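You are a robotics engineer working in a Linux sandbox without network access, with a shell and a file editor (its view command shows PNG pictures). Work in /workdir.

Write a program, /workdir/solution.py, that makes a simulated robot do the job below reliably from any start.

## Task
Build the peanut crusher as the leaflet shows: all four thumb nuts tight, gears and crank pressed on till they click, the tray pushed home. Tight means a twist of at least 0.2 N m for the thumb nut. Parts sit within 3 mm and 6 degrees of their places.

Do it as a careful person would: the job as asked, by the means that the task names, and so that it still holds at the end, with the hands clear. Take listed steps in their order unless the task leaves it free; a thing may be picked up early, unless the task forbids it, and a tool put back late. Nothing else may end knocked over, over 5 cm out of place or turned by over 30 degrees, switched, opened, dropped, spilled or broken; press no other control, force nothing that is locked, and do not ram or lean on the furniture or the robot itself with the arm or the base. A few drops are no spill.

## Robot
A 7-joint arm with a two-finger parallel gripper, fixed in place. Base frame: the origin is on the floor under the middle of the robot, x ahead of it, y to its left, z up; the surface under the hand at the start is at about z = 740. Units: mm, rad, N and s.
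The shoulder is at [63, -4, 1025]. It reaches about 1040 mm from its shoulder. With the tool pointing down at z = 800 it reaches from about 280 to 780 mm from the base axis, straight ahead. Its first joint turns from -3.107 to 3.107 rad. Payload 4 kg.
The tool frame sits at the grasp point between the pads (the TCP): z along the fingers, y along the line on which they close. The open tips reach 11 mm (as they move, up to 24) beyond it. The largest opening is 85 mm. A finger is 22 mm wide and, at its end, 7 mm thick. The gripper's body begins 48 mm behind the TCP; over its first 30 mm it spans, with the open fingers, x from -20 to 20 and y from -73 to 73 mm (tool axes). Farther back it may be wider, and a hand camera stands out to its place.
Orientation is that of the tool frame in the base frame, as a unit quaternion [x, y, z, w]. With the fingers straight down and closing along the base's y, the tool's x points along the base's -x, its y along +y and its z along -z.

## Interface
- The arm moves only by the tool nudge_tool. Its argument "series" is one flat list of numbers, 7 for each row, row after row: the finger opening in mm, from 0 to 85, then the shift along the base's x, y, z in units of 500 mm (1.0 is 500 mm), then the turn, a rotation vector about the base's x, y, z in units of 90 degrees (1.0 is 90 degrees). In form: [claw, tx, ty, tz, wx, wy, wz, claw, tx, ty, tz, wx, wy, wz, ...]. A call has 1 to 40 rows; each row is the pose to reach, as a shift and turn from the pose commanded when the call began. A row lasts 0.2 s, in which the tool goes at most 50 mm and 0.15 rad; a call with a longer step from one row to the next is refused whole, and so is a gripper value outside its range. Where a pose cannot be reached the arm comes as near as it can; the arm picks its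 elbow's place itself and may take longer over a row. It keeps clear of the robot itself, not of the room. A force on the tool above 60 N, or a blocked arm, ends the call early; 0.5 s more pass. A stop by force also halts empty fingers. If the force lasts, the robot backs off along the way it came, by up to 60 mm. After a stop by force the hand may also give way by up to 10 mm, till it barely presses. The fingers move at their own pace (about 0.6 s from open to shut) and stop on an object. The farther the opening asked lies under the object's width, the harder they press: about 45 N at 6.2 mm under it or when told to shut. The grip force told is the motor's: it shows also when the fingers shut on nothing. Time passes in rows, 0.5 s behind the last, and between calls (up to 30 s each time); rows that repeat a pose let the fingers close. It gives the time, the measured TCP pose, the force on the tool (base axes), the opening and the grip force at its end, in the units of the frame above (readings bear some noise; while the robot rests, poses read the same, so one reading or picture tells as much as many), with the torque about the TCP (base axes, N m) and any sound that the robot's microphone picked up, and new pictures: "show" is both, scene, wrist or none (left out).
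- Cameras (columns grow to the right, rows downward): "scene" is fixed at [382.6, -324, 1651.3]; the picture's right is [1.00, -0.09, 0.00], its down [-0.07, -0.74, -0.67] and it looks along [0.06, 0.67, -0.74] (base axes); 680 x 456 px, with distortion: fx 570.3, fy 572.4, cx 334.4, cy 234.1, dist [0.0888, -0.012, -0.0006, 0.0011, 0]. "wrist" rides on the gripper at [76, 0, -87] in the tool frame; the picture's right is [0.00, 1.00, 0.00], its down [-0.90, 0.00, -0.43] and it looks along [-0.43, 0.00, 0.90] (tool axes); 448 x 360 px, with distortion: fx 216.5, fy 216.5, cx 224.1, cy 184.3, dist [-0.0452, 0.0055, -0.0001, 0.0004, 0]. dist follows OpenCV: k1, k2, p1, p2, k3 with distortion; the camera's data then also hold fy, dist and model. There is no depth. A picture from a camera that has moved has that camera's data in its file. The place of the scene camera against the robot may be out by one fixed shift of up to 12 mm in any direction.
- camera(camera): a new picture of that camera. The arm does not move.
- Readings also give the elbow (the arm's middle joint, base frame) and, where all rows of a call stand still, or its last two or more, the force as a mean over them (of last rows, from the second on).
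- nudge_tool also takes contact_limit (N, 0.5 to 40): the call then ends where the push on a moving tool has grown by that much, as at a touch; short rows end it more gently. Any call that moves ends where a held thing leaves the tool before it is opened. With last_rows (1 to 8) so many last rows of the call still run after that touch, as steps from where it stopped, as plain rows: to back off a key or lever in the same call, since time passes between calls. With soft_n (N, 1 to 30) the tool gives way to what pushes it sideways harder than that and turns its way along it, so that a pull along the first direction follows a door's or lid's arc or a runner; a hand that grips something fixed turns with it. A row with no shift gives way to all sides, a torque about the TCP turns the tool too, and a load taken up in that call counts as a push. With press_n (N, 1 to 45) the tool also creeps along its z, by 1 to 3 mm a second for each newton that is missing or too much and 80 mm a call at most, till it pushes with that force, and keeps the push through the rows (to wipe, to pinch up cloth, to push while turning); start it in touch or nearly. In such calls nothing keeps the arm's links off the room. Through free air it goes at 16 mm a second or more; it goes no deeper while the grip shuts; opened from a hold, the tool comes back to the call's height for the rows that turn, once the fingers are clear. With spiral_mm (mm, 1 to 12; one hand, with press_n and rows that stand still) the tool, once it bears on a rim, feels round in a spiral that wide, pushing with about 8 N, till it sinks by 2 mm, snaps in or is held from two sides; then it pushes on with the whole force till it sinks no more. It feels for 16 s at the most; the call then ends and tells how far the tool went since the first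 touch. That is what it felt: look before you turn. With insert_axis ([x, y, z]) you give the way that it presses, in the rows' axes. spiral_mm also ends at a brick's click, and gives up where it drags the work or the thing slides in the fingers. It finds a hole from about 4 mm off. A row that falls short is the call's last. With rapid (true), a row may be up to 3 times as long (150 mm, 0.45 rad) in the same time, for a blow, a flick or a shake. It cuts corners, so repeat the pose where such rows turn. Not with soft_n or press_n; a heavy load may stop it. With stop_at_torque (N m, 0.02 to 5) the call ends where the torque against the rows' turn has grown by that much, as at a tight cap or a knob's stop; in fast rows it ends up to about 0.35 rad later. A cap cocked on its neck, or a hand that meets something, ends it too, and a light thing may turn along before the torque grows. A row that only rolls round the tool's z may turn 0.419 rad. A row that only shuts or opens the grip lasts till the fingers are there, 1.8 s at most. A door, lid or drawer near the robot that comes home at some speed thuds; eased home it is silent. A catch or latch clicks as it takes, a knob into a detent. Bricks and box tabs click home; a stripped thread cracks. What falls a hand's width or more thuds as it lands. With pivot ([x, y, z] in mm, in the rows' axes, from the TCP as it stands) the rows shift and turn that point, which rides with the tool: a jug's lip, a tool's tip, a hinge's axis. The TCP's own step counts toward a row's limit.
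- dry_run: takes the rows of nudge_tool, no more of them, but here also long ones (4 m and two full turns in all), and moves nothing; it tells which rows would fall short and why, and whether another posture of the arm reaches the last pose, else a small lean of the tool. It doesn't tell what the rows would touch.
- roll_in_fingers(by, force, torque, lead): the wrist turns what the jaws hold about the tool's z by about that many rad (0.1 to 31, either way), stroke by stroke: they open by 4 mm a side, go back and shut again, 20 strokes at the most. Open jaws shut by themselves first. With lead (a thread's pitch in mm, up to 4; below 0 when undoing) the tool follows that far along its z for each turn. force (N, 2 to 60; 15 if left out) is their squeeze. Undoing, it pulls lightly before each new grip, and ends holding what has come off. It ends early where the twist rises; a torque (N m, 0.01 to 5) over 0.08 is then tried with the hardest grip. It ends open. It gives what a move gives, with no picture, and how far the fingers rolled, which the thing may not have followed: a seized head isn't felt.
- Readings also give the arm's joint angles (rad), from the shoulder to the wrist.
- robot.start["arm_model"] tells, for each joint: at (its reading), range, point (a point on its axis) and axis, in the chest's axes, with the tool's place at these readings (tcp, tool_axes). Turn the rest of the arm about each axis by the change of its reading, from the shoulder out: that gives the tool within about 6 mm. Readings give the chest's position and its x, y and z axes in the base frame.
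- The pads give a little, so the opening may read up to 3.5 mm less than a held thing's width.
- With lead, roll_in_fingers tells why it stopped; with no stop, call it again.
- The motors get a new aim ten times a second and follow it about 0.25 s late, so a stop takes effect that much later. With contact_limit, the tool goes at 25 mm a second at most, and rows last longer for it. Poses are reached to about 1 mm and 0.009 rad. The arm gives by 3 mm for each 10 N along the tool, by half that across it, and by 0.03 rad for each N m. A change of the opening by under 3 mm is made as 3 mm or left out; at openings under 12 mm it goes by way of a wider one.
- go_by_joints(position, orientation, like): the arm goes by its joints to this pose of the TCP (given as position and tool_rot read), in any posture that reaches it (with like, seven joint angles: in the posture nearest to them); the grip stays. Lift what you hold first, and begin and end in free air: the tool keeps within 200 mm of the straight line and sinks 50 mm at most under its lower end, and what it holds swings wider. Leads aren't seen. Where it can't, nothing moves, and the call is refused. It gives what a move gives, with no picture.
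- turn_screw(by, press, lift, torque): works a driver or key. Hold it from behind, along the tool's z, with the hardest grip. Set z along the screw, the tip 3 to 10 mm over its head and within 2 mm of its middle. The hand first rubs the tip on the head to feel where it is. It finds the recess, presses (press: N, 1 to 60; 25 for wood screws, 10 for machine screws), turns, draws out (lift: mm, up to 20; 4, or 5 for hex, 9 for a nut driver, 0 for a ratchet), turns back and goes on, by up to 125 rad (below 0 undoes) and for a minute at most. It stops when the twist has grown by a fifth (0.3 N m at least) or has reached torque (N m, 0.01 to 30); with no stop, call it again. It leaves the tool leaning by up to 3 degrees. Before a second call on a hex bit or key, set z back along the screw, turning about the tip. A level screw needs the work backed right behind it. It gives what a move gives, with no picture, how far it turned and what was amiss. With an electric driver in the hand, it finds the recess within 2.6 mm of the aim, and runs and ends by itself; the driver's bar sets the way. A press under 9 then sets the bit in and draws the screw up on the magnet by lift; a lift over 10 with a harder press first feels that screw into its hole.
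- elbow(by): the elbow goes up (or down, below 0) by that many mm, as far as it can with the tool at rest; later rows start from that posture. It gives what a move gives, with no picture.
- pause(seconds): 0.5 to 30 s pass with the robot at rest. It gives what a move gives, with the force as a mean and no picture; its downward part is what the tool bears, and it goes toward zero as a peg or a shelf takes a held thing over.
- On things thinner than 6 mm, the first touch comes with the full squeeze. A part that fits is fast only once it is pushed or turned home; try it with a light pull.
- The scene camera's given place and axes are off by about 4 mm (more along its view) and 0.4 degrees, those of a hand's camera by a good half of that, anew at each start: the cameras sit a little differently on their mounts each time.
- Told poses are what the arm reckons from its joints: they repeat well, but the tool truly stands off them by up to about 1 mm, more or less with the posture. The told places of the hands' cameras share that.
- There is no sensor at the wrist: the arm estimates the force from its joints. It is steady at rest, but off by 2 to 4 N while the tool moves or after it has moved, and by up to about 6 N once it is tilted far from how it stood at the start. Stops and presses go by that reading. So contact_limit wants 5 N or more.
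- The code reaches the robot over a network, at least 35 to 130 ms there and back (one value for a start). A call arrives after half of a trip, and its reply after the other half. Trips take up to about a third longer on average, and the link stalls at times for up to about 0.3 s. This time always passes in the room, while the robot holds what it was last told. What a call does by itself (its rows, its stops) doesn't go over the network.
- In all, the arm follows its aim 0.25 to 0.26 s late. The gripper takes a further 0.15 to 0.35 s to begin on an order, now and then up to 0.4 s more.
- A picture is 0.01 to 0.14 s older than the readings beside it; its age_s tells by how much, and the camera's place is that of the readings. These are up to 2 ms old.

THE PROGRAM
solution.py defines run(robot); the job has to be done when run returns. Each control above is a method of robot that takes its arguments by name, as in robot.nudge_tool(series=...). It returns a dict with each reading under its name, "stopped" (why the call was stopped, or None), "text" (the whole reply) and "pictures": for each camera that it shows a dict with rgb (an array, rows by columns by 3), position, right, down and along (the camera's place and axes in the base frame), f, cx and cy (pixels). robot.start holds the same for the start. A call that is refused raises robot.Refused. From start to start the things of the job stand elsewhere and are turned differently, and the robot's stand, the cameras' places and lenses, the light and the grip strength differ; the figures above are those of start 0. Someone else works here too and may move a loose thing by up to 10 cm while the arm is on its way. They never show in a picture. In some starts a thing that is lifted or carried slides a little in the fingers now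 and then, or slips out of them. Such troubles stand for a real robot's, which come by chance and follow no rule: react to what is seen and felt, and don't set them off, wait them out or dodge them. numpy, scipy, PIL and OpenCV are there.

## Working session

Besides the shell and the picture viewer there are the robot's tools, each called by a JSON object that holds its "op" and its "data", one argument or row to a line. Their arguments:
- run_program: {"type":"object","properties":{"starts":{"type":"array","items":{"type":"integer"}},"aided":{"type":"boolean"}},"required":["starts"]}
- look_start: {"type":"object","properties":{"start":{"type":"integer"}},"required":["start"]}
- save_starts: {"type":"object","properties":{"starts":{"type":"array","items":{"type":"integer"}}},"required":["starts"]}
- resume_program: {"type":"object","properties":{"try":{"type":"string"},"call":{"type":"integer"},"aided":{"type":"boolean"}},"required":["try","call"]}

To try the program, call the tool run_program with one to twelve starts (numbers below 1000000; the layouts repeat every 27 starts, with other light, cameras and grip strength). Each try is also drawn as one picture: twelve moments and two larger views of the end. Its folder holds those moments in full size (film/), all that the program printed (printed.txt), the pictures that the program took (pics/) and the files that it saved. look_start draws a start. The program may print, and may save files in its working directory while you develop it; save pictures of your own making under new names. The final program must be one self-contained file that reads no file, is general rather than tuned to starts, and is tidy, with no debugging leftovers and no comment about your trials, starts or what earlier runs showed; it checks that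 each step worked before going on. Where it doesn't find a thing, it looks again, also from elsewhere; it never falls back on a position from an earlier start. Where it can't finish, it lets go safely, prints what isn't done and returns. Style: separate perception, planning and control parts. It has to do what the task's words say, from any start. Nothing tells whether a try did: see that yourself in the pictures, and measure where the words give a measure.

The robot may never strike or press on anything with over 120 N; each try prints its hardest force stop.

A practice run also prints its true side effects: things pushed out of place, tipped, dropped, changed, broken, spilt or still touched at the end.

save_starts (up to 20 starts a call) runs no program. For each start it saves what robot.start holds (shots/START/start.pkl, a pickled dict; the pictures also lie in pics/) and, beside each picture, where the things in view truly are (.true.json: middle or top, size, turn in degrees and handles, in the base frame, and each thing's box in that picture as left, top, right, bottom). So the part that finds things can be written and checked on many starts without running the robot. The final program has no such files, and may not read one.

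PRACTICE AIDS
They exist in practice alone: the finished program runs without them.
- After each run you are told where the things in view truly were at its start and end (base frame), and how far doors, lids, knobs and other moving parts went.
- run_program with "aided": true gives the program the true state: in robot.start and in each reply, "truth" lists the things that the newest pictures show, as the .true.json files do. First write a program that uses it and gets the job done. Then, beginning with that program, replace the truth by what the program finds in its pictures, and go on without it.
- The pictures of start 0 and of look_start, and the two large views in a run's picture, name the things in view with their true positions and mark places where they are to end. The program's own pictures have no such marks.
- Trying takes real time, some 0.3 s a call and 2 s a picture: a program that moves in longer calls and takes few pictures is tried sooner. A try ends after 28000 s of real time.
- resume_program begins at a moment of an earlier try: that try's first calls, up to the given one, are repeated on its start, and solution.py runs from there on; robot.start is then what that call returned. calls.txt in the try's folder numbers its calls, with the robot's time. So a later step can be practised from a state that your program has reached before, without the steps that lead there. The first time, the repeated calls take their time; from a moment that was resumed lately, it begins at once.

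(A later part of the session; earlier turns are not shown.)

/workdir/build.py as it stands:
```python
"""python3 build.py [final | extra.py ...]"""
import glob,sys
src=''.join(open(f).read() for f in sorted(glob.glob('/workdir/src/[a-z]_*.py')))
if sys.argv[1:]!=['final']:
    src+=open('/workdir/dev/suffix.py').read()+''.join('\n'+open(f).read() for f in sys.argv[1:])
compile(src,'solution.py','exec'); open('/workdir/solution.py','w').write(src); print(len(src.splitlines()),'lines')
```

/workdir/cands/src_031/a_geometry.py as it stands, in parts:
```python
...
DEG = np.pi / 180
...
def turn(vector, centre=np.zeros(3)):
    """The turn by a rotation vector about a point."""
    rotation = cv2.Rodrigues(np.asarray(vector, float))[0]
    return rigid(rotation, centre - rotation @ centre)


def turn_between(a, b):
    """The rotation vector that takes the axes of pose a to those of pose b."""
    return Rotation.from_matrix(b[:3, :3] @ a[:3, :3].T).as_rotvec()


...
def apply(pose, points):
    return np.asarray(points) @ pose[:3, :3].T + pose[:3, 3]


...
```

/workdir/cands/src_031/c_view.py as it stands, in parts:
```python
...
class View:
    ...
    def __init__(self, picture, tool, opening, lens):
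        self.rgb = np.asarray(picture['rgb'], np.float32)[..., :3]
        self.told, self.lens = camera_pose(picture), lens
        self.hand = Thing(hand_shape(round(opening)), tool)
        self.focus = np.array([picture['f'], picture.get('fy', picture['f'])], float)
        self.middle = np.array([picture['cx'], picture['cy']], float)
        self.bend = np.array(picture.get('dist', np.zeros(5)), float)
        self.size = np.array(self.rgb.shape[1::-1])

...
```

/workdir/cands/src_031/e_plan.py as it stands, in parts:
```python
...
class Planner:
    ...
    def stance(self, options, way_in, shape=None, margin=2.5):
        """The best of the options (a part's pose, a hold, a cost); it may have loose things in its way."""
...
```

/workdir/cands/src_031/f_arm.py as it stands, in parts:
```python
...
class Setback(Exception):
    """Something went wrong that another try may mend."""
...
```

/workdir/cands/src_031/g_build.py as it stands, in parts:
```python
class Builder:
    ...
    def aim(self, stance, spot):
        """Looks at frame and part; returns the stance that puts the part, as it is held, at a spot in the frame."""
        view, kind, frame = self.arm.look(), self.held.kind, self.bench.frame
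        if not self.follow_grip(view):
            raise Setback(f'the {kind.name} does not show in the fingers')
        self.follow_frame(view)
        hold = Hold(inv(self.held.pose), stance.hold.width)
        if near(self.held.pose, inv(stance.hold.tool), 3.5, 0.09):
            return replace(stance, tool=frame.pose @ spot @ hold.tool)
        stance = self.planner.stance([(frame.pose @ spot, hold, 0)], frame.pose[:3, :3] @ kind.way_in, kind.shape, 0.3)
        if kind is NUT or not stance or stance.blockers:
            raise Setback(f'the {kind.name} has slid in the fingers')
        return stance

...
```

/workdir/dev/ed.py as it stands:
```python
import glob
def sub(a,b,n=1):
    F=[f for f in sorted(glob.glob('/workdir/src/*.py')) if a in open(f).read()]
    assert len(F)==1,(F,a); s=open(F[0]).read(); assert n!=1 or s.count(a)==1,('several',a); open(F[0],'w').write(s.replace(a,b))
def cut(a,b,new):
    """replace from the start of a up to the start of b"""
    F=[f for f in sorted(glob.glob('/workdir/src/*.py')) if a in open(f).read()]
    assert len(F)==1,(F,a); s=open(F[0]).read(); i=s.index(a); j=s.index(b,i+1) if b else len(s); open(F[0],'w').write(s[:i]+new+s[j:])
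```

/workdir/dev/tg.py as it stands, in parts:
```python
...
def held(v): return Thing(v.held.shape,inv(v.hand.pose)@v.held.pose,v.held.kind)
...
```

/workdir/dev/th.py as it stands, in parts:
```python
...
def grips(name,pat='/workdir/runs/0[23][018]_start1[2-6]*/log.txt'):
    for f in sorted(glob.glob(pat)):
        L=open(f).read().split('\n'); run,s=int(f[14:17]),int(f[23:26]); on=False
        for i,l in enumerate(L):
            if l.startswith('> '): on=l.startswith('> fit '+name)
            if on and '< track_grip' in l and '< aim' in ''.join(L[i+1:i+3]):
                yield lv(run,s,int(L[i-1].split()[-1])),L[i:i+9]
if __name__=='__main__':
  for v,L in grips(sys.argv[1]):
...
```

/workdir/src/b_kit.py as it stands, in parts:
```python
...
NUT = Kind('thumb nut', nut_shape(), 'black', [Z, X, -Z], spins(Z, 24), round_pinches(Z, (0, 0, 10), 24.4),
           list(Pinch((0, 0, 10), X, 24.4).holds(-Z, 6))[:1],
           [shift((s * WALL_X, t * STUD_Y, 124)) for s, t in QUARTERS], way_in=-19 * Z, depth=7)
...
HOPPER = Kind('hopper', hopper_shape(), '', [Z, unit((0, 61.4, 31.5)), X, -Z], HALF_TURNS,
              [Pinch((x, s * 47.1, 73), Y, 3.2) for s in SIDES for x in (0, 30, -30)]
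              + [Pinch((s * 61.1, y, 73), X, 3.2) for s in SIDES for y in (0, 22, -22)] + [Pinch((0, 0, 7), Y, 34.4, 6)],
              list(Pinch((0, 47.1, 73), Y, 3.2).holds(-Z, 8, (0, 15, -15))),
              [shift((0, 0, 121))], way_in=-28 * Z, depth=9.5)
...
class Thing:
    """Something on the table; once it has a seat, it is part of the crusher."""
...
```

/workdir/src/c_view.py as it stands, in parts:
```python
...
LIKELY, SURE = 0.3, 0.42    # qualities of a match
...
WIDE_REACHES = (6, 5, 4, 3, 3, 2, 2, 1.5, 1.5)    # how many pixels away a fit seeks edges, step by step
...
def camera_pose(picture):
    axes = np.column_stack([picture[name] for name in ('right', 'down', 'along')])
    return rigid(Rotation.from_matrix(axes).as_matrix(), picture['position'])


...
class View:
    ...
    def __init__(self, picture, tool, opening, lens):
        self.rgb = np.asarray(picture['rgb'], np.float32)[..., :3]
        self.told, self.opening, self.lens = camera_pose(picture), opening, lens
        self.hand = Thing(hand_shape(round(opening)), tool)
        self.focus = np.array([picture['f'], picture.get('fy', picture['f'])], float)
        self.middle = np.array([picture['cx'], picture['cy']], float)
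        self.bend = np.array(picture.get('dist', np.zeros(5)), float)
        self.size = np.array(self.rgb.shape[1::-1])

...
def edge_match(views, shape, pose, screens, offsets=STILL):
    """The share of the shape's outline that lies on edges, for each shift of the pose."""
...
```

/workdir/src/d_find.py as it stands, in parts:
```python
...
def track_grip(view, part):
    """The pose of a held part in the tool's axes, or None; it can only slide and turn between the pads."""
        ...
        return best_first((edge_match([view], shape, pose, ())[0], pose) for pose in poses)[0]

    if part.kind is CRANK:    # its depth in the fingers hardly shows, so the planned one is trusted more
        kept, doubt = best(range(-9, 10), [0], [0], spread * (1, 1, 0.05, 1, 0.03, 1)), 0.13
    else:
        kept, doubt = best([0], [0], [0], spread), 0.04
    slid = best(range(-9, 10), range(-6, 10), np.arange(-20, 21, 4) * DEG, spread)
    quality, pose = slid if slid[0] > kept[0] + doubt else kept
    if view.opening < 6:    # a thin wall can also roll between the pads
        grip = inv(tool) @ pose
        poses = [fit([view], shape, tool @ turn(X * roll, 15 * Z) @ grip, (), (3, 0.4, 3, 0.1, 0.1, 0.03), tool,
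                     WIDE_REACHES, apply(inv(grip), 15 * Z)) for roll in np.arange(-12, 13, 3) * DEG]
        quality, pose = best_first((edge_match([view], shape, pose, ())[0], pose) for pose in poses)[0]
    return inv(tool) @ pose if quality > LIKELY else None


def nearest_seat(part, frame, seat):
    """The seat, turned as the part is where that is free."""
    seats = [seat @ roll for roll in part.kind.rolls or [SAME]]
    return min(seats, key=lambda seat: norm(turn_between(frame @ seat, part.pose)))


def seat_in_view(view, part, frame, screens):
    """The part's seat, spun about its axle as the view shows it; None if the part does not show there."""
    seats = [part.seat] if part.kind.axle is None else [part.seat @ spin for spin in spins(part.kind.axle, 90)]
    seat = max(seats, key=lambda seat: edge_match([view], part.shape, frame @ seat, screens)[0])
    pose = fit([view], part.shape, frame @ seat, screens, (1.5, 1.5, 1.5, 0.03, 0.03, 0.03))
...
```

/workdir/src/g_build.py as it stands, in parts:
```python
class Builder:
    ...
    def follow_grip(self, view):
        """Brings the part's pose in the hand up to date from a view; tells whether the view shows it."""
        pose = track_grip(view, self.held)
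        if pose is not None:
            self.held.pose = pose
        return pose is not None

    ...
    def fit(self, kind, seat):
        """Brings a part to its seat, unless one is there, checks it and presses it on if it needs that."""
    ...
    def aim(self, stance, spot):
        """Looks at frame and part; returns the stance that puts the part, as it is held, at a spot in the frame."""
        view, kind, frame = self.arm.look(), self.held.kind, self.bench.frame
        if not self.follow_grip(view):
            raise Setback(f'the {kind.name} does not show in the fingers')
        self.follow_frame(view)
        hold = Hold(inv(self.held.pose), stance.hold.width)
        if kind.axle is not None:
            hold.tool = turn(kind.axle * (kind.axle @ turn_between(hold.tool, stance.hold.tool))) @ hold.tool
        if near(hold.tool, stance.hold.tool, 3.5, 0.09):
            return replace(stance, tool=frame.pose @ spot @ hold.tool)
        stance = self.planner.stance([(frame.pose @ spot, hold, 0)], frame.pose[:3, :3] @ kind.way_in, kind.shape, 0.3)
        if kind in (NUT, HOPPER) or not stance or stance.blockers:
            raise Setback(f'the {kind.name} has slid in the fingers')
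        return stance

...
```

```bash
cd /workdir/dev && python3 - <<'EOF'
from ed import *
sub("        if kind in (NUT, HOPPER) or not stance or stance.blockers:","        if kind is NUT or not stance or stance.blockers:")
cut("    if view.opening < 6:","def nearest_seat(",'''    return inv(tool) @ pose if quality > LIKELY else None


def hangs_askew(view, part):
    """Whether a part that is held by a thin wall has rolled between the pads."""
    tool, pads = view.hand.pose, 15 * Z
    poses = [fit([view], part.shape, tool @ turn(X * roll, pads) @ part.pose, (), (3, 0.4, 3, 0.1, 0.1, 0.03), tool,
                 WIDE_REACHES, apply(inv(part.pose), pads)) for roll in np.arange(-12, 13, 3) * DEG]
    pose = max(poses, key=lambda pose: edge_match([view], part.shape, pose, ())[0])
    return abs(turn_between(part.pose, inv(tool) @ pose)[0]) > 4 * DEG


''')
sub("        self.told, self.opening, self.lens = camera_pose(picture), opening, lens\n","        self.told, self.lens = camera_pose(picture), lens\n")
sub('''        if not self.follow_grip(view):
            raise Setback(f'the {kind.name} does not show in the fingers')
''','''        if not self.follow_grip(view) or kind is HOPPER and hangs_askew(view, self.held):
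            raise Setback(f'the {kind.name} does not sit right in the fingers')
''')
EOF
python3 - <<'EOF'
import sys; sys.argv=['x']
src=open('th.py').read().split("if __name__")[0]; exec(src)
for v,L in grips('hopper'):
    h=Thing(v.held.shape,inv(v.hand.pose)@v.held.pose,v.held.kind); h.pose=track_grip(v,h)
    print(v.tag,'%.2f'%edge_match([v],h.shape,v.hand.pose@h.pose,())[0],hangs_askew(v,h),end=' | ')
EOF
sed -n '/def insert/,/def confirm/p' ../src/g_build.py; cat x_drop.py
```

```text
128/68 0.74 False | 129/66 0.75 False | 130/75 0.70 False | 132/70 0.71 False | 133/76 0.74 False | 137/66 0.77 False | 138/79 0.72 False | 139/77 0.69 False | 140/62 0.73 False | 141/83 0.77 False | 142/80 0.76 False | 143/71 0.77 False | 144/101 0.74 False | 145/69 0.68 False | 146/112 0.70 False | 147/66 0.74 False | 148/71 0.73 False | 149/82 0.76 False | 150/66 0.77 False | 151/88 0.72 False | 152/73 0.72 False | 152/76 0.71 False | 153/78 0.77 False | 154/65 0.76 False | 155/75 0.75 False | 156/66 0.53 True | 157/70 0.76 False | 159/65 0.79 False | 160/67 0.76 False |     def insert(self, stance, seat):
        arm, frame, kind = self.arm, self.bench.frame, self.held.kind
        spot = inv(level(frame.pose)) @ stance.tool @ inv(stance.hold.tool)
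        self.travel(stance.start, stance.start_joints)
        stance = self.aim(stance, spot)
        goal, clicks, leeway = stance.tool, arm.clicks, min(0.4 * kind.depth, 4.5)
        way = unit(frame.pose[:3, :3] @ kind.way_in)

        def short():
            self.check_load()
            return (goal - arm.tool)[:3, 3] @ way

        def is_on_line():
            return near(shift(max(short(), 0) * way) @ arm.tool, goal, 12, 0.2)

        for aside in np.outer((0, 3, -3, 6, -6) if kind is TRAY else (0,), frame.pose[:3, 0]):
            arm.move(shift(aside - (kind.depth + 4) * way) @ goal, step=15)
            arm.move(shift(aside / 2 + 3 * way) @ goal, step=4, contact_limit=6 if kind is NUT else 8)
            if short() < kind.depth - 15:
                break
        if short() < kind.depth + 4:
            if kind is NUT:
                return self.tighten(stance, seat)
            for force in (11, 15, 19) if kind is CRANK else (11,):
                if is_on_line() and (short() > leeway or kind is CRANK and arm.clicks == clicks):
                    arm.feel_in(way, force)
        if short() > leeway or not is_on_line() or kind is CRANK and arm.clicks == clicks and self.has_given_way():
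            self.go(shift(-max(kind.depth + 12 - short(), 10) * way) @ arm.tool, step=10)
            raise Setback(f'the {kind.name} does not go in')
        self.release(stance, seat)

    def confirm(self, part):
_rng = np.random.default_rng(int(_tm.time()) % 100000)
def _tr(kind):
    return [{k: v for k, v in t.items() if k not in ('box', 'name', 'handles')} for t in _S['truth'] or () if t['name'] == kind.name]
def _drop(self, thing):
    arm, bench, kind = self.arm, self.bench, thing.kind
    plan = lambda: plan_shift(bench, self.planner, thing, lanes(bench.frame.pose))
    move = plan()
    if not move or move.blockers: return False
    self.take(thing, plan)
    a = arm.tool[:3, 3]; f = _rng.uniform(0.15, 0.6); d = (bench.frame.centre - a) * (1, 1, 0)
    p = a + f * d
    if norm((p - bench.frame.centre)[:2]) < 150 and kind is not BLOCK: p = bench.frame.centre - unit(d) * 170
    p[2] = a[2] + _rng.uniform(10, 70)
    for _ in range(30):
        lean = _rng.choice([-1, 1]) * _rng.uniform(35, 70) * DEG * (_rng.random() < 0.65)
        goal = shift(p - a) @ turn(arm.tool[:3, 1] * lean, a) @ arm.tool
        J = easiest_posture([goal], arm.joints, 0.1)[0]
        if J is not None and above_table(goal, 60) and not touched(goal, 60, bench.things, 15): break
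        p[2] += 3
    else: self.put_down(self.source); return False
    self.travel(goal, J[0])
    arm.opening = min(arm.width + 25, 85)
    arm.rows([shift(unit(d) * 25 * k * (kind is not HOPPER) + 3 * k * Z) @ goal for k in (0, 0.3, 1, 2, 2, 2)])
    _L('DROPPED', kind.name, _r(p), 'lean', round(lean / DEG))
    self.last_seen[kind], self.held = arm.tool[:3, 3], None
    return True
def _right(self, kind, old):
    for _ in range(6):
        new = [t for t in self.bench.of_kind(kind) if t not in old]
        if not new or not tippings(new[0]): break
        self.set_aside(new[0])
    v = self.look_at(new[0].centre, 200, (1.2, -1.2))
    q, pose = locate(v, kind.shape, new[0].centre, 16, self.bench.others(new[0]), kind.ups, self.bench.floors(new[0].centre))
    _L('RESULT', kind.name, f'q {q:.2f} up', _r(pose[2, :3]), 'believed', _r(new[0].pose[2, :3]), _r(new[0].centre), _r(apply(pose, kind.shape.centre)), min(_tr(kind), key=lambda t: norm(np.array(t['centre']) - new[0].centre), default=None))
def _build(self):
    self.persist(self.survey)
    order = [BLOCK, NUT, BAR, BLOCK, NUT, WHITE, CRANK, BLUE, BLOCK, NUT, BAR, TRAY, BLACK, SILVER, HOPPER]
    for kind in order:
        things = self.bench.of_kind(kind)
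        if not things: continue
        thing = things[0]; old = things[1:]
        try:
            if self.persist(lambda: _drop(self, ([t for t in self.bench.of_kind(kind) if t not in old])[0])):
                self.persist(_right, self, kind, old)
        except Impasse as e:
            _L('FAILED', kind.name, e, _tr(kind)); self.last_seen.clear()
Builder.build = _build
```

```bash
cd /workdir && python3 build.py && cd dev && timeout 550 python3 m1.py 5 2>&1 | tail -5 | cut -c1-200
```

```text
2271 lines
The peanut crusher is built.
5 t 1104 calls 342 cpu 46 aside 0 drag 1 refused 0 short 0 {('rows', 'short black roller'): 4, ('rows', 'clamp bar'): 24, ('rows', 'frame'): 12, ('rows', 'large blue gear'): 9, ('rows', 'small white g
```

{"op": "run_program", "data": {
  "starts": [161,162,163,164,165,166,167,168,169,170,171,172],
  "aided": true
}}

```text
start 161: the program ran to its end; ended at 1391 s after 389 calls; force stops 0; side effects: none; picture: runs/033_start161/film.png
truly, at the start (base frame, mm): crusher frame middle [495.0, -30.0, 805.0], turned -92.0 degrees; bearing block middle [561.0, 190.0, 752.0], turned 83.0 degrees; bearing block middle [298.0, -8.0, 752.0], turned -65.0 degrees; bearing block middle [653.0, 331.0, 752.0], turned -101.0 degrees; long silver roller middle [419.0, 174.0, 765.0], turned 176.0 degrees; short black roller middle [492.0, 179.0, 765.0], turned 176.0 degrees; clamp bar middle [613.0, 96.0, 751.0], turned -79.0 degrees; clamp bar middle [539.0, 313.0, 751.0], turned -107.0 degrees; hopper middle [528.0, -385.0, 780.0], turned -77.0 degrees; catch tray middle [448.0, -230.0, 760.0], turned -63.0 degrees; thumb nut middle [345.0, 108.0, 747.0], turned -76.0 degrees; thumb nut middle [515.0, 401.0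, 747.0], turned 42.0 degrees; thumb nut middle [420.0, 310.0, 747.0], turned 62.0 degrees; thumb nut middle [625.0, 234.0, 747.0], turned -129.0 degrees; small white gear middle [294.0, 153.0, 746.0], turned 2.0 degrees; large blue gear middle [637.0, -193.0, 746.0], turned -50.0 degrees
truly, at the end (base frame, mm): crusher frame middle [486.0, -32.0, 805.0], turned -142.0 degrees; bearing block middle [515.0, 14.0, 840.0], turned -142.0 degrees; bearing block middle [435.0, -48.0, 840.0], turned -142.0 degrees; long silver roller middle [463.0, -26.0, 841.0], turned 128.0 degrees; short black roller middle [493.0, -51.0, 841.0], turned 128.0 degrees; clamp bar middle [526.0, -1.0, 863.0], turned -142.0 degrees; clamp bar middle [447.0, -62.0, 863.0], turned -142.0 degrees; hopper middle [487.0, -32.0, 901.0], turned 38.0 degrees; catch tray middle [480.0, -25.0, 772.0], turned -142.0 degrees; thumb nut middle [496.0, 37.0, 871.0], turned -131.0 degrees; thumb nut middle [555.0, -39.0, 871.0], turned -28.0 degrees; thumb nut middle [417.0, -25.0, 871.0], turned 10.0 degrees; thumb nut middle [477.0, -101.0, 871.0], turned 175.0 degrees; small white gear middle [420.0, -60.0, 841.0], turned 128.0 degrees; large blue gear middle [443.0, -90.0, 841.0], turned 128.0 degrees; crank middle [392.0, -82.0, 813.0], turned 127.0 degrees
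The peanut crusher is built.

start 162: the program ran to its end; ended at 1497 s after 447 calls; force stops 0; side effects: none; picture: runs/033_start162/film.png
truly, at the start (base frame, mm): crusher frame middle [484.0, 393.0, 805.0], turned -35.0 degrees; bearing block middle [629.0, 454.0, 752.0], turned 178.0 degrees; bearing block middle [431.0, 264.0, 752.0], turned -120.0 degrees; bearing block middle [199.0, 567.0, 752.0], turned 168.0 degrees; bearing block middle [93.0, 558.0, 752.0], turned -154.0 degrees; long silver roller middle [310.0, 492.0, 765.0], turned -139.0 degrees; short black roller middle [358.0, 545.0, 765.0], turned -139.0 degrees; clamp bar middle [228.0, 460.0, 751.0], turned -132.0 degrees; clamp bar middle [505.0, 577.0, 751.0], turned -142.0 degrees; hopper middle [773.0, 133.0, 780.0], turned -111.0 degrees; catch tray middle [681.0, 327.0, 760.0], turned -69.0 degrees; thumb nut middle [329.0, 812.0, 747.0], turned 119.0 degrees; thumb nut middle [166.0, 676.0, 747.0], turned 153.0 degrees; thumb nut middle [419.0, 632.0, 747.0], turned -52.0 degrees; thumb nut middle [319.0, 701.0, 747.0], turned 24.0 degrees; small white gear middle [823.0, 281.0, 746.0], turned -140.0 degrees
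truly, at the end (base frame, mm): crusher frame middle [489.0, 397.0, 805.0], turned -75.0 degrees; bearing block middle [458.0, 441.0, 840.0], turned 105.0 degrees; bearing block middle [485.0, 344.0, 840.0], turned 105.0 degrees; long silver roller middle [475.0, 378.0, 841.0], turned -165.0 degrees; short black roller middle [509.0, 396.0, 841.0], turned -165.0 degrees; clamp bar middle [502.0, 349.0, 863.0], turned -75.0 degrees; clamp bar middle [475.0, 445.0, 863.0], turned -75.0 degrees; hopper middle [489.0, 397.0, 901.0], turned -75.0 degrees; catch tray middle [480.0, 395.0, 772.0], turned -75.0 degrees; thumb nut middle [430.0, 433.0, 871.0], turned 70.0 degrees; thumb nut middle [548.0, 362.0, 871.0], turned 92.0 degrees; thumb nut middle [456.0, 337.0, 871.0], turned -99.0 degrees; small white gear middle [490.0, 325.0, 841.0], turned 15.0 degrees; large blue gear middle [525.0, 335.0, 841.0], turned -165.0 degrees; crank middle [498.0, 291.0, 813.0], turned -166.0 degrees; roller rest middle [326.0, 527.0, 746.0], turned -49.0 degrees
The peanut crusher is built.

start 163: the program ran to its end; ended at 1480 s after 428 calls; force stops 0; side effects: none; picture: runs/033_start163/film.png
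truly, at the start (base frame, mm): crusher frame middle [610.0, 362.0, 805.0], turned -145.0 degrees; bearing block middle [331.0, 377.0, 752.0], turned -155.0 degrees; bearing block middle [260.0, 546.0, 752.0], turned -57.0 degrees; bearing block middle [449.0, 292.0, 752.0], turned -164.0 degrees; long silver roller middle [398.0, 426.0, 765.0], turned -134.0 degrees; short black roller middle [442.0, 484.0, 765.0], turned -134.0 degrees; clamp bar middle [273.0, 471.0, 751.0], turned -60.0 degrees; clamp bar middle [396.0, 606.0, 751.0], turned 112.0 degrees; hopper middle [966.0, 287.0, 780.0], turned -3.0 degrees; catch tray middle [708.0, 202.0, 760.0], turned 124.0 degrees; thumb nut middle [498.0, 538.0, 747.0], turned 82.0 degrees; thumb nut middle [305.0, 316.0, 747.0], turned 157.0 degrees; thumb nut middle [206.0, 638.0, 747.0], turned -172.0 degrees; thumb nut middle [535.0, 606.0, 747.0], turned -128.0 degrees; small white gear middle [584.0, 147.0, 746.0], turned 86.0 degrees; large blue gear middle [665.0, 2.0, 746.0], turned -120.0 degrees
truly, at the end (base frame, mm): crusher frame middle [564.0, 332.0, 805.0], turned -89.0 degrees; bearing block middle [547.0, 281.0, 840.0], turned -89.0 degrees; bearing block middle [544.0, 382.0, 840.0], turned -89.0 degrees; long silver roller middle [546.0, 316.0, 841.0], turned -179.0 degrees; short black roller middle [584.0, 325.0, 841.0], turned -179.0 degrees; clamp bar middle [566.0, 281.0, 863.0], turned -88.0 degrees; clamp bar middle [563.0, 382.0, 863.0], turned 92.0 degrees; hopper middle [565.0, 332.0, 901.0], turned 91.0 degrees; catch tray middle [555.0, 331.0, 772.0], turned -89.0 degrees; thumb nut middle [518.0, 280.0, 871.0], turned 50.0 degrees; thumb nut middle [611.0, 383.0, 871.0], turned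 123.0 degrees; thumb nut middle [614.0, 283.0, 871.0], turned 115.0 degrees; thumb nut middle [515.0, 380.0, 871.0], turned 170.0 degrees; small white gear middle [547.0, 261.0, 841.0], turned 1.0 degrees; large blue gear middle [585.0, 262.0, 841.0], turned -179.0 degrees; crank middle [548.0, 226.0, 813.0], turned -180.0 degrees
The peanut crusher is built.

start 164: the program ran to its end; ended at 1514 s after 418 calls; force stops 0; side effects: none; picture: runs/033_start164/film.png
truly, at the start (base frame, mm): crusher frame middle [699.0, 167.0, 805.0], turned 148.0 degrees; bearing block middle [398.0, 430.0, 752.0], turned 163.0 degrees; bearing block middle [598.0, -34.0, 752.0], turned -148.0 degrees; bearing block middle [515.0, 363.0, 752.0], turned 112.0 degrees; bearing block middle [407.0, 149.0, 752.0], turned 12.0 degrees; long silver roller middle [386.0, 247.0, 765.0], turned -137.0 degrees; short black roller middle [433.0, 302.0, 765.0], turned -137.0 degrees; clamp bar middle [597.0, 303.0, 751.0], turned -66.0 degrees; clamp bar middle [416.0, 621.0, 751.0], turned -11.0 degrees; hopper middle [880.0, -126.0, 780.0], turned -44.0 degrees; catch tray middle [845.0, 56.0, 760.0], turned -53.0 degrees; thumb nut middle [333.0, 436.0, 747.0], turned 62.0 degrees; thumb nut middle [512.0, 97.0, 747.0], turned -177.0 degrees; thumb nut middle [216.0, 365.0, 747.0], turned -166.0 degrees; thumb nut middle [356.0, 502.0, 747.0], turned 81.0 degrees; small white gear middle [486.0, 188.0, 746.0], turned 61.0 degrees
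truly, at the end (base frame, mm): crusher frame middle [644.0, 154.0, 805.0], turned -136.0 degrees; bearing block middle [595.0, 133.0, 840.0], turned 44.0 degrees; bearing block middle [668.0, 202.0, 840.0], turned 44.0 degrees; long silver roller middle [620.0, 157.0, 841.0], turned 134.0 degrees; short black roller middle [653.0, 135.0, 841.0], turned 134.0 degrees; clamp bar middle [607.0, 120.0, 863.0], turned -136.0 degrees; clamp bar middle [680.0, 188.0, 863.0], turned -136.0 degrees; hopper middle [645.0, 154.0, 901.0], turned 44.0 degrees; catch tray middle [637.0, 160.0, 772.0], turned -136.0 degrees; thumb nut middle [575.0, 154.0, 871.0], turned 1.0 degrees; thumb nut middle [713.0, 154.0, 871.0], turned 172.0 degrees; thumb nut middle [647.0, 223.0, 871.0], turned 143.0 degrees; thumb nut middle [641.0, 85.0, 871.0], turned 16.0 degrees; small white gear middle [580.0, 119.0, 841.0], turned 134.0 degrees; large blue gear middle [607.0, 92.0, 841.0], turned -46.0 degrees; crank middle [555.0, 95.0, 813.0], turned 132.0 degrees
Trying again: the clamp bar was missed.
The peanut crusher is built.

start 165: the program ran to its end; ended at 1528 s after 442 calls; force stops 0; side effects: none; picture: runs/033_start165/film.png
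truly, at the start (base frame, mm): crusher frame middle [705.0, -56.0, 805.0], turned -107.0 degrees; bearing block middle [508.0, 225.0, 752.0], turned 45.0 degrees; bearing block middle [503.0, -140.0, 752.0], turned 88.0 degrees; bearing block middle [693.0, 85.0, 752.0], turned 117.0 degrees; bearing block middle [464.0, -44.0, 752.0], turned 17.0 degrees; long silver roller middle [494.0, 93.0, 765.0], turned -178.0 degrees; short black roller middle [565.0, 104.0, 765.0], turned -178.0 degrees; clamp bar middle [750.0, 215.0, 751.0], turned 169.0 degrees; clamp bar middle [603.0, 370.0, 751.0], turned -88.0 degrees; hopper middle [573.0, -384.0, 780.0], turned 119.0 degrees; catch tray middle [676.0, -220.0, 760.0], turned 93.0 degrees; thumb nut middle [607.0, 430.0, 747.0], turned -151.0 degrees; thumb nut middle [456.0, 250.0, 747.0], turned 166.0 degrees; thumb nut middle [632.0, 305.0, 747.0], turned -178.0 degrees; thumb nut middle [523.0, 295.0, 747.0], turned 60.0 degrees; small white gear middle [540.0, -59.0, 746.0], turned -140.0 degrees
truly, at the end (base frame, mm): crusher frame middle [664.0, -52.0, 805.0], turned -123.0 degrees; bearing block middle [621.0, -84.0, 840.0], turned 57.0 degrees; bearing block middle [676.0, 1.0, 840.0], turned 57.0 degrees; long silver roller middle [640.0, -54.0, 841.0], turned 147.0 degrees; short black roller middle [676.0, -67.0, 841.0], turned 147.0 degrees; clamp bar middle [691.0, -9.0, 863.0], turned 57.0 degrees; clamp bar middle [636.0, -94.0, 863.0], turned -123.0 degrees; hopper middle [664.0, -52.0, 901.0], turned 57.0 degrees; catch tray middle [655.0, -47.0, 772.0], turned -123.0 degrees; thumb nut middle [650.0, 16.0, 871.0], turned 156.0 degrees; thumb nut middle [677.0, -120.0, 871.0], turned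 133.0 degrees; thumb nut middle [596.0, -68.0, 871.0], turned 9.0 degrees; small white gear middle [610.0, -100.0, 841.0], turned -33.0 degrees; large blue gear middle [642.0, -121.0, 841.0], turned 147.0 degrees; crank middle [591.0, -130.0, 813.0], turned 146.0 degrees; roller rest middle [529.0, 110.0, 746.0], turned -88.0 degrees
The peanut crusher is built.

start 166: the program ran to its end; ended at 1703 s after 528 calls; force stops 0; side effects: none; picture: runs/033_start166/film.png
truly, at the start (base frame, mm): crusher frame middle [445.0, 39.0, 805.0], turned 38.0 degrees; bearing block middle [287.0, -106.0, 752.0], turned -179.0 degrees; bearing block middle [463.0, 494.0, 752.0], turned 118.0 degrees; bearing block middle [364.0, 376.0, 752.0], turned -88.0 degrees; bearing block middle [398.0, 456.0, 752.0], turned -89.0 degrees; long silver roller middle [407.0, 254.0, 765.0], turned -172.0 degrees; short black roller middle [477.0, 272.0, 765.0], turned -172.0 degrees; clamp bar middle [483.0, 393.0, 751.0], turned -96.0 degrees; clamp bar middle [593.0, 166.0, 751.0], turned 9.0 degrees; hopper middle [566.0, -270.0, 780.0], turned -82.0 degrees; catch tray middle [507.0, -134.0, 760.0], turned -94.0 degrees; thumb nut middle [533.0, 509.0, 747.0], turned -148.0 degrees; thumb nut middle [717.0, 235.0, 747.0], turned 137.0 degrees; thumb nut middle [312.0, 314.0, 747.0], turned 161.0 degrees; thumb nut middle [618.0, 405.0, 747.0], turned -15.0 degrees; small white gear middle [408.0, -245.0, 746.0], turned -60.0 degrees
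truly, at the end (base frame, mm): crusher frame middle [518.0, 74.0, 805.0], turned -132.0 degrees; bearing block middle [537.0, 124.0, 840.0], turned -132.0 degrees; bearing block middle [470.0, 48.0, 840.0], turned -132.0 degrees; long silver roller middle [494.0, 75.0, 841.0], turned 138.0 degrees; short black roller middle [527.0, 56.0, 841.0], turned 138.0 degrees; clamp bar middle [484.0, 37.0, 863.0], turned -132.0 degrees; clamp bar middle [550.0, 112.0, 863.0], turned 49.0 degrees; hopper middle [517.0, 73.0, 901.0], turned 48.0 degrees; catch tray middle [510.0, 79.0, 772.0], turned -132.0 degrees; thumb nut middle [587.0, 79.0, 871.0], turned 152.0 degrees; thumb nut middle [515.0, 143.0, 871.0], turned 123.0 degrees; thumb nut middle [520.0, 4.0, 871.0], turned 93.0 degrees; thumb nut middle [448.0, 68.0, 871.0], turned -62.0 degrees; small white gear middle [457.0, 34.0, 841.0], turned 138.0 degrees; large blue gear middle [485.0, 9.0, 841.0], turned -42.0 degrees; crank middle [434.0, 8.0, 813.0], turned 137.0 degrees
Trying again: the clamp bar was missed.
Trying again: the arm did not get through.
Trying again: the arm did not get through.
Trying again: the arm did not get through.
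The peanut crusher is built.

start 167: the program ran to its end; ended at 1498 s after 393 calls; force stops 0; side effects: none; picture: runs/033_start167/film.png
truly, at the start (base frame, mm): crusher frame middle [565.0, 267.0, 805.0], turned 38.0 degrees; bearing block middle [210.0, 243.0, 752.0], turned 76.0 degrees; bearing block middle [237.0, 300.0, 752.0], turned -85.0 degrees; bearing block middle [401.0, 198.0, 752.0], turned -10.0 degrees; bearing block middle [149.0, 390.0, 752.0], turned 29.0 degrees; long silver roller middle [315.0, 329.0, 765.0], turned -145.0 degrees; short black roller middle [369.0, 378.0, 765.0], turned -145.0 degrees; clamp bar middle [269.0, 512.0, 751.0], turned -42.0 degrees; clamp bar middle [424.0, 468.0, 751.0], turned 2.0 degrees; hopper middle [813.0, -3.0, 780.0], turned 175.0 degrees; catch tray middle [717.0, 150.0, 760.0], turned -39.0 degrees; thumb nut middle [135.0, 535.0, 747.0], turned 85.0 degrees; thumb nut middle [241.0, 590.0, 747.0], turned -161.0 degrees; thumb nut middle [489.0, 550.0, 747.0], turned -94.0 degrees; thumb nut middle [577.0, 436.0, 747.0], turned 127.0 degrees; small white gear middle [297.0, 219.0, 746.0], turned -130.0 degrees
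truly, at the end (base frame, mm): crusher frame middle [564.0, 264.0, 805.0], turned -92.0 degrees; bearing block middle [547.0, 315.0, 840.0], turned 88.0 degrees; bearing block middle [543.0, 214.0, 840.0], turned -92.0 degrees; long silver roller middle [544.0, 250.0, 841.0], turned 178.0 degrees; short black roller middle [583.0, 257.0, 841.0], turned 178.0 degrees; clamp bar middle [562.0, 214.0, 863.0], turned -92.0 degrees; clamp bar middle [566.0, 313.0, 863.0], turned -92.0 degrees; hopper middle [564.0, 265.0, 901.0], turned -93.0 degrees; catch tray middle [554.0, 264.0, 772.0], turned -92.0 degrees; thumb nut middle [614.0, 312.0, 871.0], turned 21.0 degrees; thumb nut middle [610.0, 212.0, 871.0], turned 131.0 degrees; thumb nut middle [518.0, 316.0, 871.0], turned -125.0 degrees; thumb nut middle [514.0, 216.0, 871.0], turned 104.0 degrees; small white gear middle [542.0, 195.0, 841.0], turned -2.0 degrees; large blue gear middle [580.0, 194.0, 841.0], turned 178.0 degrees; crank middle [541.0, 160.0, 813.0], turned 177.0 degrees
Trying again: the bearing block was missed.
The peanut crusher is built.

start 168: the program ran to its end; ended at 1388 s after 375 calls; force stops 0; side effects: none; picture: runs/033_start168/film.png
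truly, at the start (base frame, mm): crusher frame middle [643.0, 85.0, 805.0], turned -143.0 degrees; bearing block middle [306.0, 148.0, 752.0], turned 97.0 degrees; bearing block middle [387.0, 401.0, 752.0], turned 0.0 degrees; bearing block middle [442.0, 118.0, 752.0], turned -80.0 degrees; bearing block middle [209.0, 310.0, 752.0], turned -105.0 degrees; long silver roller middle [364.0, 207.0, 765.0], turned -113.0 degrees; short black roller middle [384.0, 276.0, 765.0], turned -113.0 degrees; clamp bar middle [512.0, 291.0, 751.0], turned -140.0 degrees; clamp bar middle [409.0, 554.0, 751.0], turned -112.0 degrees; hopper middle [900.0, 81.0, 780.0], turned -127.0 degrees; catch tray middle [773.0, 186.0, 760.0], turned -129.0 degrees; thumb nut middle [476.0, 411.0, 747.0], turned -62.0 degrees; thumb nut middle [294.0, 443.0, 747.0], turned -123.0 degrees; thumb nut middle [306.0, 387.0, 747.0], turned -63.0 degrees; thumb nut middle [330.0, 477.0, 747.0], turned 1.0 degrees; small white gear middle [506.0, 189.0, 746.0], turned -166.0 degrees
truly, at the end (base frame, mm): crusher frame middle [646.0, 87.0, 805.0], turned -143.0 degrees; bearing block middle [675.0, 132.0, 840.0], turned 37.0 degrees; bearing block middle [618.0, 42.0, 840.0], turned 37.0 degrees; bearing block middle [595.0, 71.0, 840.0], turned -143.0 degrees; long silver roller middle [623.0, 93.0, 841.0], turned 127.0 degrees; short black roller middle [653.0, 68.0, 841.0], turned 128.0 degrees; clamp bar middle [607.0, 56.0, 863.0], turned -143.0 degrees; clamp bar middle [687.0, 117.0, 863.0], turned -142.0 degrees; hopper middle [647.0, 87.0, 901.0], turned -143.0 degrees; catch tray middle [640.0, 93.0, 772.0], turned -143.0 degrees; thumb nut middle [636.0, 18.0, 871.0], turned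 -118.0 degrees; thumb nut middle [715.0, 79.0, 871.0], turned 160.0 degrees; thumb nut middle [657.0, 155.0, 871.0], turned -116.0 degrees; thumb nut middle [578.0, 95.0, 871.0], turned -70.0 degrees; small white gear middle [580.0, 59.0, 841.0], turned -53.0 degrees; large blue gear middle [603.0, 29.0, 841.0], turned 127.0 degrees
The peanut crusher is built.

start 169: the program ran to its end; ended at 1463 s after 406 calls; force stops 0; side effects: none; picture: runs/033_start169/film.png
truly, at the start (base frame, mm): crusher frame middle [665.0, 187.0, 805.0], turned -49.0 degrees; bearing block middle [529.0, 98.0, 752.0], turned 57.0 degrees; bearing block middle [503.0, 56.0, 752.0], turned 102.0 degrees; bearing block middle [410.0, 401.0, 752.0], turned 107.0 degrees; bearing block middle [469.0, 135.0, 752.0], turned 178.0 degrees; long silver roller middle [466.0, 266.0, 765.0], turned -139.0 degrees; short black roller middle [515.0, 320.0, 765.0], turned -139.0 degrees; clamp bar middle [581.0, 407.0, 751.0], turned 177.0 degrees; clamp bar middle [502.0, 558.0, 751.0], turned 67.0 degrees; hopper middle [897.0, -88.0, 780.0], turned -146.0 degrees; catch tray middle [862.0, 106.0, 760.0], turned -48.0 degrees; thumb nut middle [420.0, 174.0, 747.0], turned -146.0 degrees; thumb nut middle [650.0, 357.0, 747.0], turned -155.0 degrees; thumb nut middle [235.0, 399.0, 747.0], turned -152.0 degrees; thumb nut middle [312.0, 462.0, 747.0], turned 41.0 degrees; small white gear middle [736.0, -41.0, 746.0], turned -53.0 degrees
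truly, at the end (base frame, mm): crusher frame middle [641.0, 174.0, 805.0], turned -134.0 degrees; bearing block middle [593.0, 150.0, 840.0], turned 46.0 degrees; bearing block middle [663.0, 223.0, 840.0], turned -134.0 degrees; long silver roller middle [617.0, 176.0, 841.0], turned 136.0 degrees; short black roller middle [650.0, 156.0, 841.0], turned 136.0 degrees; clamp bar middle [607.0, 137.0, 863.0], turned -134.0 degrees; clamp bar middle [677.0, 210.0, 863.0], turned 46.0 degrees; hopper middle [643.0, 174.0, 901.0], turned -134.0 degrees; catch tray middle [634.0, 179.0, 772.0], turned -134.0 degrees; thumb nut middle [642.0, 243.0, 871.0], turned -153.0 degrees; thumb nut middle [641.0, 104.0, 871.0], turned 159.0 degrees; thumb nut middle [572.0, 171.0, 871.0], turned -15.0 degrees; small white gear middle [579.0, 136.0, 841.0], turned -44.0 degrees; large blue gear middle [607.0, 110.0, 841.0], turned 136.0 degrees; crank middle [555.0, 111.0, 813.0], turned 135.0 degrees; roller rest middle [483.0, 301.0, 746.0], turned -49.0 degrees
The peanut crusher is built.

start 170: the program ran to its end; ended at 1499 s after 421 calls; force stops 0; side effects: none; picture: runs/033_start170/film.png
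truly, at the start (base frame, mm): crusher frame middle [575.0, 250.0, 805.0], turned -45.0 degrees; bearing block middle [402.0, 162.0, 752.0], turned -62.0 degrees; bearing block middle [461.0, 199.0, 752.0], turned 27.0 degrees; bearing block middle [464.0, 126.0, 752.0], turned 118.0 degrees; bearing block middle [486.0, 536.0, 752.0], turned 57.0 degrees; long silver roller middle [336.0, 305.0, 765.0], turned -142.0 degrees; short black roller middle [388.0, 356.0, 765.0], turned -142.0 degrees; clamp bar middle [211.0, 535.0, 751.0], turned -7.0 degrees; clamp bar middle [598.0, 397.0, 751.0], turned -119.0 degrees; hopper middle [951.0, 120.0, 780.0], turned -107.0 degrees; catch tray middle [722.0, 132.0, 760.0], turned 9.0 degrees; thumb nut middle [277.0, 260.0, 747.0], turned 157.0 degrees; thumb nut middle [336.0, 603.0, 747.0], turned -29.0 degrees; thumb nut middle [430.0, 467.0, 747.0], turned 59.0 degrees; thumb nut middle [259.0, 434.0, 747.0], turned -61.0 degrees; small white gear middle [573.0, 41.0, 746.0], turned 138.0 degrees
truly, at the end (base frame, mm): crusher frame middle [555.0, 271.0, 805.0], turned -110.0 degrees; bearing block middle [554.0, 325.0, 840.0], turned -109.0 degrees; bearing block middle [520.0, 230.0, 840.0], turned 71.0 degrees; long silver roller middle [532.0, 263.0, 841.0], turned 161.0 degrees; short black roller middle [570.0, 259.0, 841.0], turned 161.0 degrees; clamp bar middle [538.0, 225.0, 863.0], turned -110.0 degrees; clamp bar middle [571.0, 319.0, 863.0], turned -109.0 degrees; hopper middle [555.0, 272.0, 901.0], turned -110.0 degrees; catch tray middle [546.0, 273.0, 772.0], turned -110.0 degrees; thumb nut middle [526.0, 335.0, 871.0], turned 113.0 degrees; thumb nut middle [493.0, 240.0, 871.0], turned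 -77.0 degrees; thumb nut middle [583.0, 208.0, 871.0], turned 5.0 degrees; thumb nut middle [617.0, 303.0, 871.0], turned -121.0 degrees; small white gear middle [514.0, 212.0, 841.0], turned -19.0 degrees; large blue gear middle [549.0, 199.0, 841.0], turned 161.0 degrees; crank middle [502.0, 179.0, 813.0], turned 160.0 degrees
The peanut crusher is built.

start 171: the program ran to its end; ended at 1550 s after 442 calls; force stops 0; side effects: none; picture: runs/033_start171/film.png
truly, at the start (base frame, mm): crusher frame middle [528.0, 240.0, 805.0], turned 95.0 degrees; bearing block middle [375.0, 430.0, 752.0], turned -154.0 degrees; bearing block middle [615.0, 440.0, 752.0], turned 177.0 degrees; bearing block middle [338.0, 226.0, 752.0], turned -85.0 degrees; bearing block middle [339.0, 538.0, 752.0], turned -24.0 degrees; long silver roller middle [463.0, 430.0, 765.0], turned 180.0 degrees; short black roller middle [535.0, 438.0, 765.0], turned 180.0 degrees; clamp bar middle [548.0, 658.0, 751.0], turned 68.0 degrees; clamp bar middle [399.0, 197.0, 751.0], turned 173.0 degrees; hopper middle [485.0, -127.0, 780.0], turned 18.0 degrees; catch tray middle [497.0, 34.0, 760.0], turned 108.0 degrees; thumb nut middle [685.0, 498.0, 747.0], turned 167.0 degrees; thumb nut middle [665.0, 295.0, 747.0], turned -50.0 degrees; thumb nut middle [477.0, 565.0, 747.0], turned -34.0 degrees; thumb nut middle [391.0, 605.0, 747.0], turned 159.0 degrees; small white gear middle [631.0, 70.0, 746.0], turned 61.0 degrees
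truly, at the end (base frame, mm): crusher frame middle [573.0, 192.0, 805.0], turned -118.0 degrees; bearing block middle [580.0, 245.0, 840.0], turned -118.0 degrees; bearing block middle [533.0, 156.0, 840.0], turned -118.0 degrees; long silver roller middle [549.0, 187.0, 841.0], turned 152.0 degrees; short black roller middle [586.0, 177.0, 841.0], turned 152.0 degrees; clamp bar middle [596.0, 236.0, 863.0], turned 62.0 degrees; clamp bar middle [549.0, 148.0, 863.0], turned 62.0 degrees; hopper middle [573.0, 191.0, 901.0], turned 62.0 degrees; catch tray middle [565.0, 198.0, 772.0], turned -118.0 degrees; thumb nut middle [553.0, 259.0, 871.0], turned 161.0 degrees; thumb nut middle [592.0, 125.0, 871.0], turned -84.0 degrees; thumb nut middle [638.0, 214.0, 871.0], turned -83.0 degrees; thumb nut middle [507.0, 170.0, 871.0], turned 99.0 degrees; small white gear middle [524.0, 138.0, 841.0], turned 152.0 degrees; large blue gear middle [557.0, 122.0, 841.0], turned -28.0 degrees; crank middle [506.0, 108.0, 813.0], turned 152.0 degrees
Trying again: a part slipped out of the fingers.
The peanut crusher is built.

start 172: the program ran to its end; ended at 328 s after 133 calls; force stops 0; side effects: pc block3 on the floor; picture: runs/033_start172/film.png
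truly, at the start (base frame, mm): crusher frame middle [573.0, 197.0, 805.0], turned -34.0 degrees; bearing block middle [503.0, 450.0, 752.0], turned 152.0 degrees; bearing block middle [462.0, 119.0, 752.0], turned -49.0 degrees; bearing block middle [447.0, 485.0, 752.0], turned 117.0 degrees; bearing block middle [430.0, 239.0, 752.0], turned 68.0 degrees; long silver roller middle [321.0, 267.0, 765.0], turned -134.0 degrees; short black roller middle [365.0, 324.0, 765.0], turned -134.0 degrees; clamp bar middle [620.0, 357.0, 751.0], turned -111.0 degrees; clamp bar middle [544.0, 547.0, 751.0], turned -36.0 degrees; hopper middle [852.0, 5.0, 780.0], turned -152.0 degrees; catch tray middle [768.0, 135.0, 760.0], turned 144.0 degrees; thumb nut middle [265.0, 444.0, 747.0], turned -92.0 degrees; thumb nut middle [248.0, 512.0, 747.0], turned 135.0 degrees; thumb nut middle [359.0, 557.0, 747.0], turned -121.0 degrees; thumb nut middle [491.0, 310.0, 747.0], turned -54.0 degrees; small white gear middle [673.0, 53.0, 746.0], turned 177.0 degrees
truly, at the end (base frame, mm): crusher frame middle [601.0, 209.0, 805.0], turned -97.0 degrees; bearing block middle [577.0, 161.0, 840.0], turned 83.0 degrees; bearing block middle [462.0, 119.0, 752.0], turned -49.0 degrees; bearing block middle [614.0, 157.0, 840.0], turned 83.0 degrees; long silver roller middle [321.0, 267.0, 765.0], turned -134.0 degrees; short black roller middle [365.0, 324.0, 765.0], turned -134.0 degrees; clamp bar middle [620.0, 357.0, 751.0], turned -111.0 degrees; clamp bar middle [544.0, 547.0, 751.0], turned -36.0 degrees; hopper middle [852.0, 5.0, 780.0], turned -152.0 degrees; catch tray middle [768.0, 135.0, 760.0], turned 144.0 degrees; thumb nut middle [265.0, 444.0, 747.0],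 turned -92.0 degrees; thumb nut middle [248.0, 512.0, 747.0], turned 135.0 degrees; thumb nut middle [359.0, 557.0, 747.0], turned -121.0 degrees; thumb nut middle [491.0, 310.0, 747.0], turned -54.0 degrees; small white gear middle [673.0, 53.0, 746.0], turned 177.0 degrees; large blue gear middle [708.0, -48.0, 746.0], turned -107.0 degrees
Trying again: a part slipped out of the fingers.
Stopped: can't find a bearing block.
Not done: bearing block, short black roller, long silver roller, clamp bar, thumb nut, small white gear, large blue gear, crank, hopper, catch tray.
```

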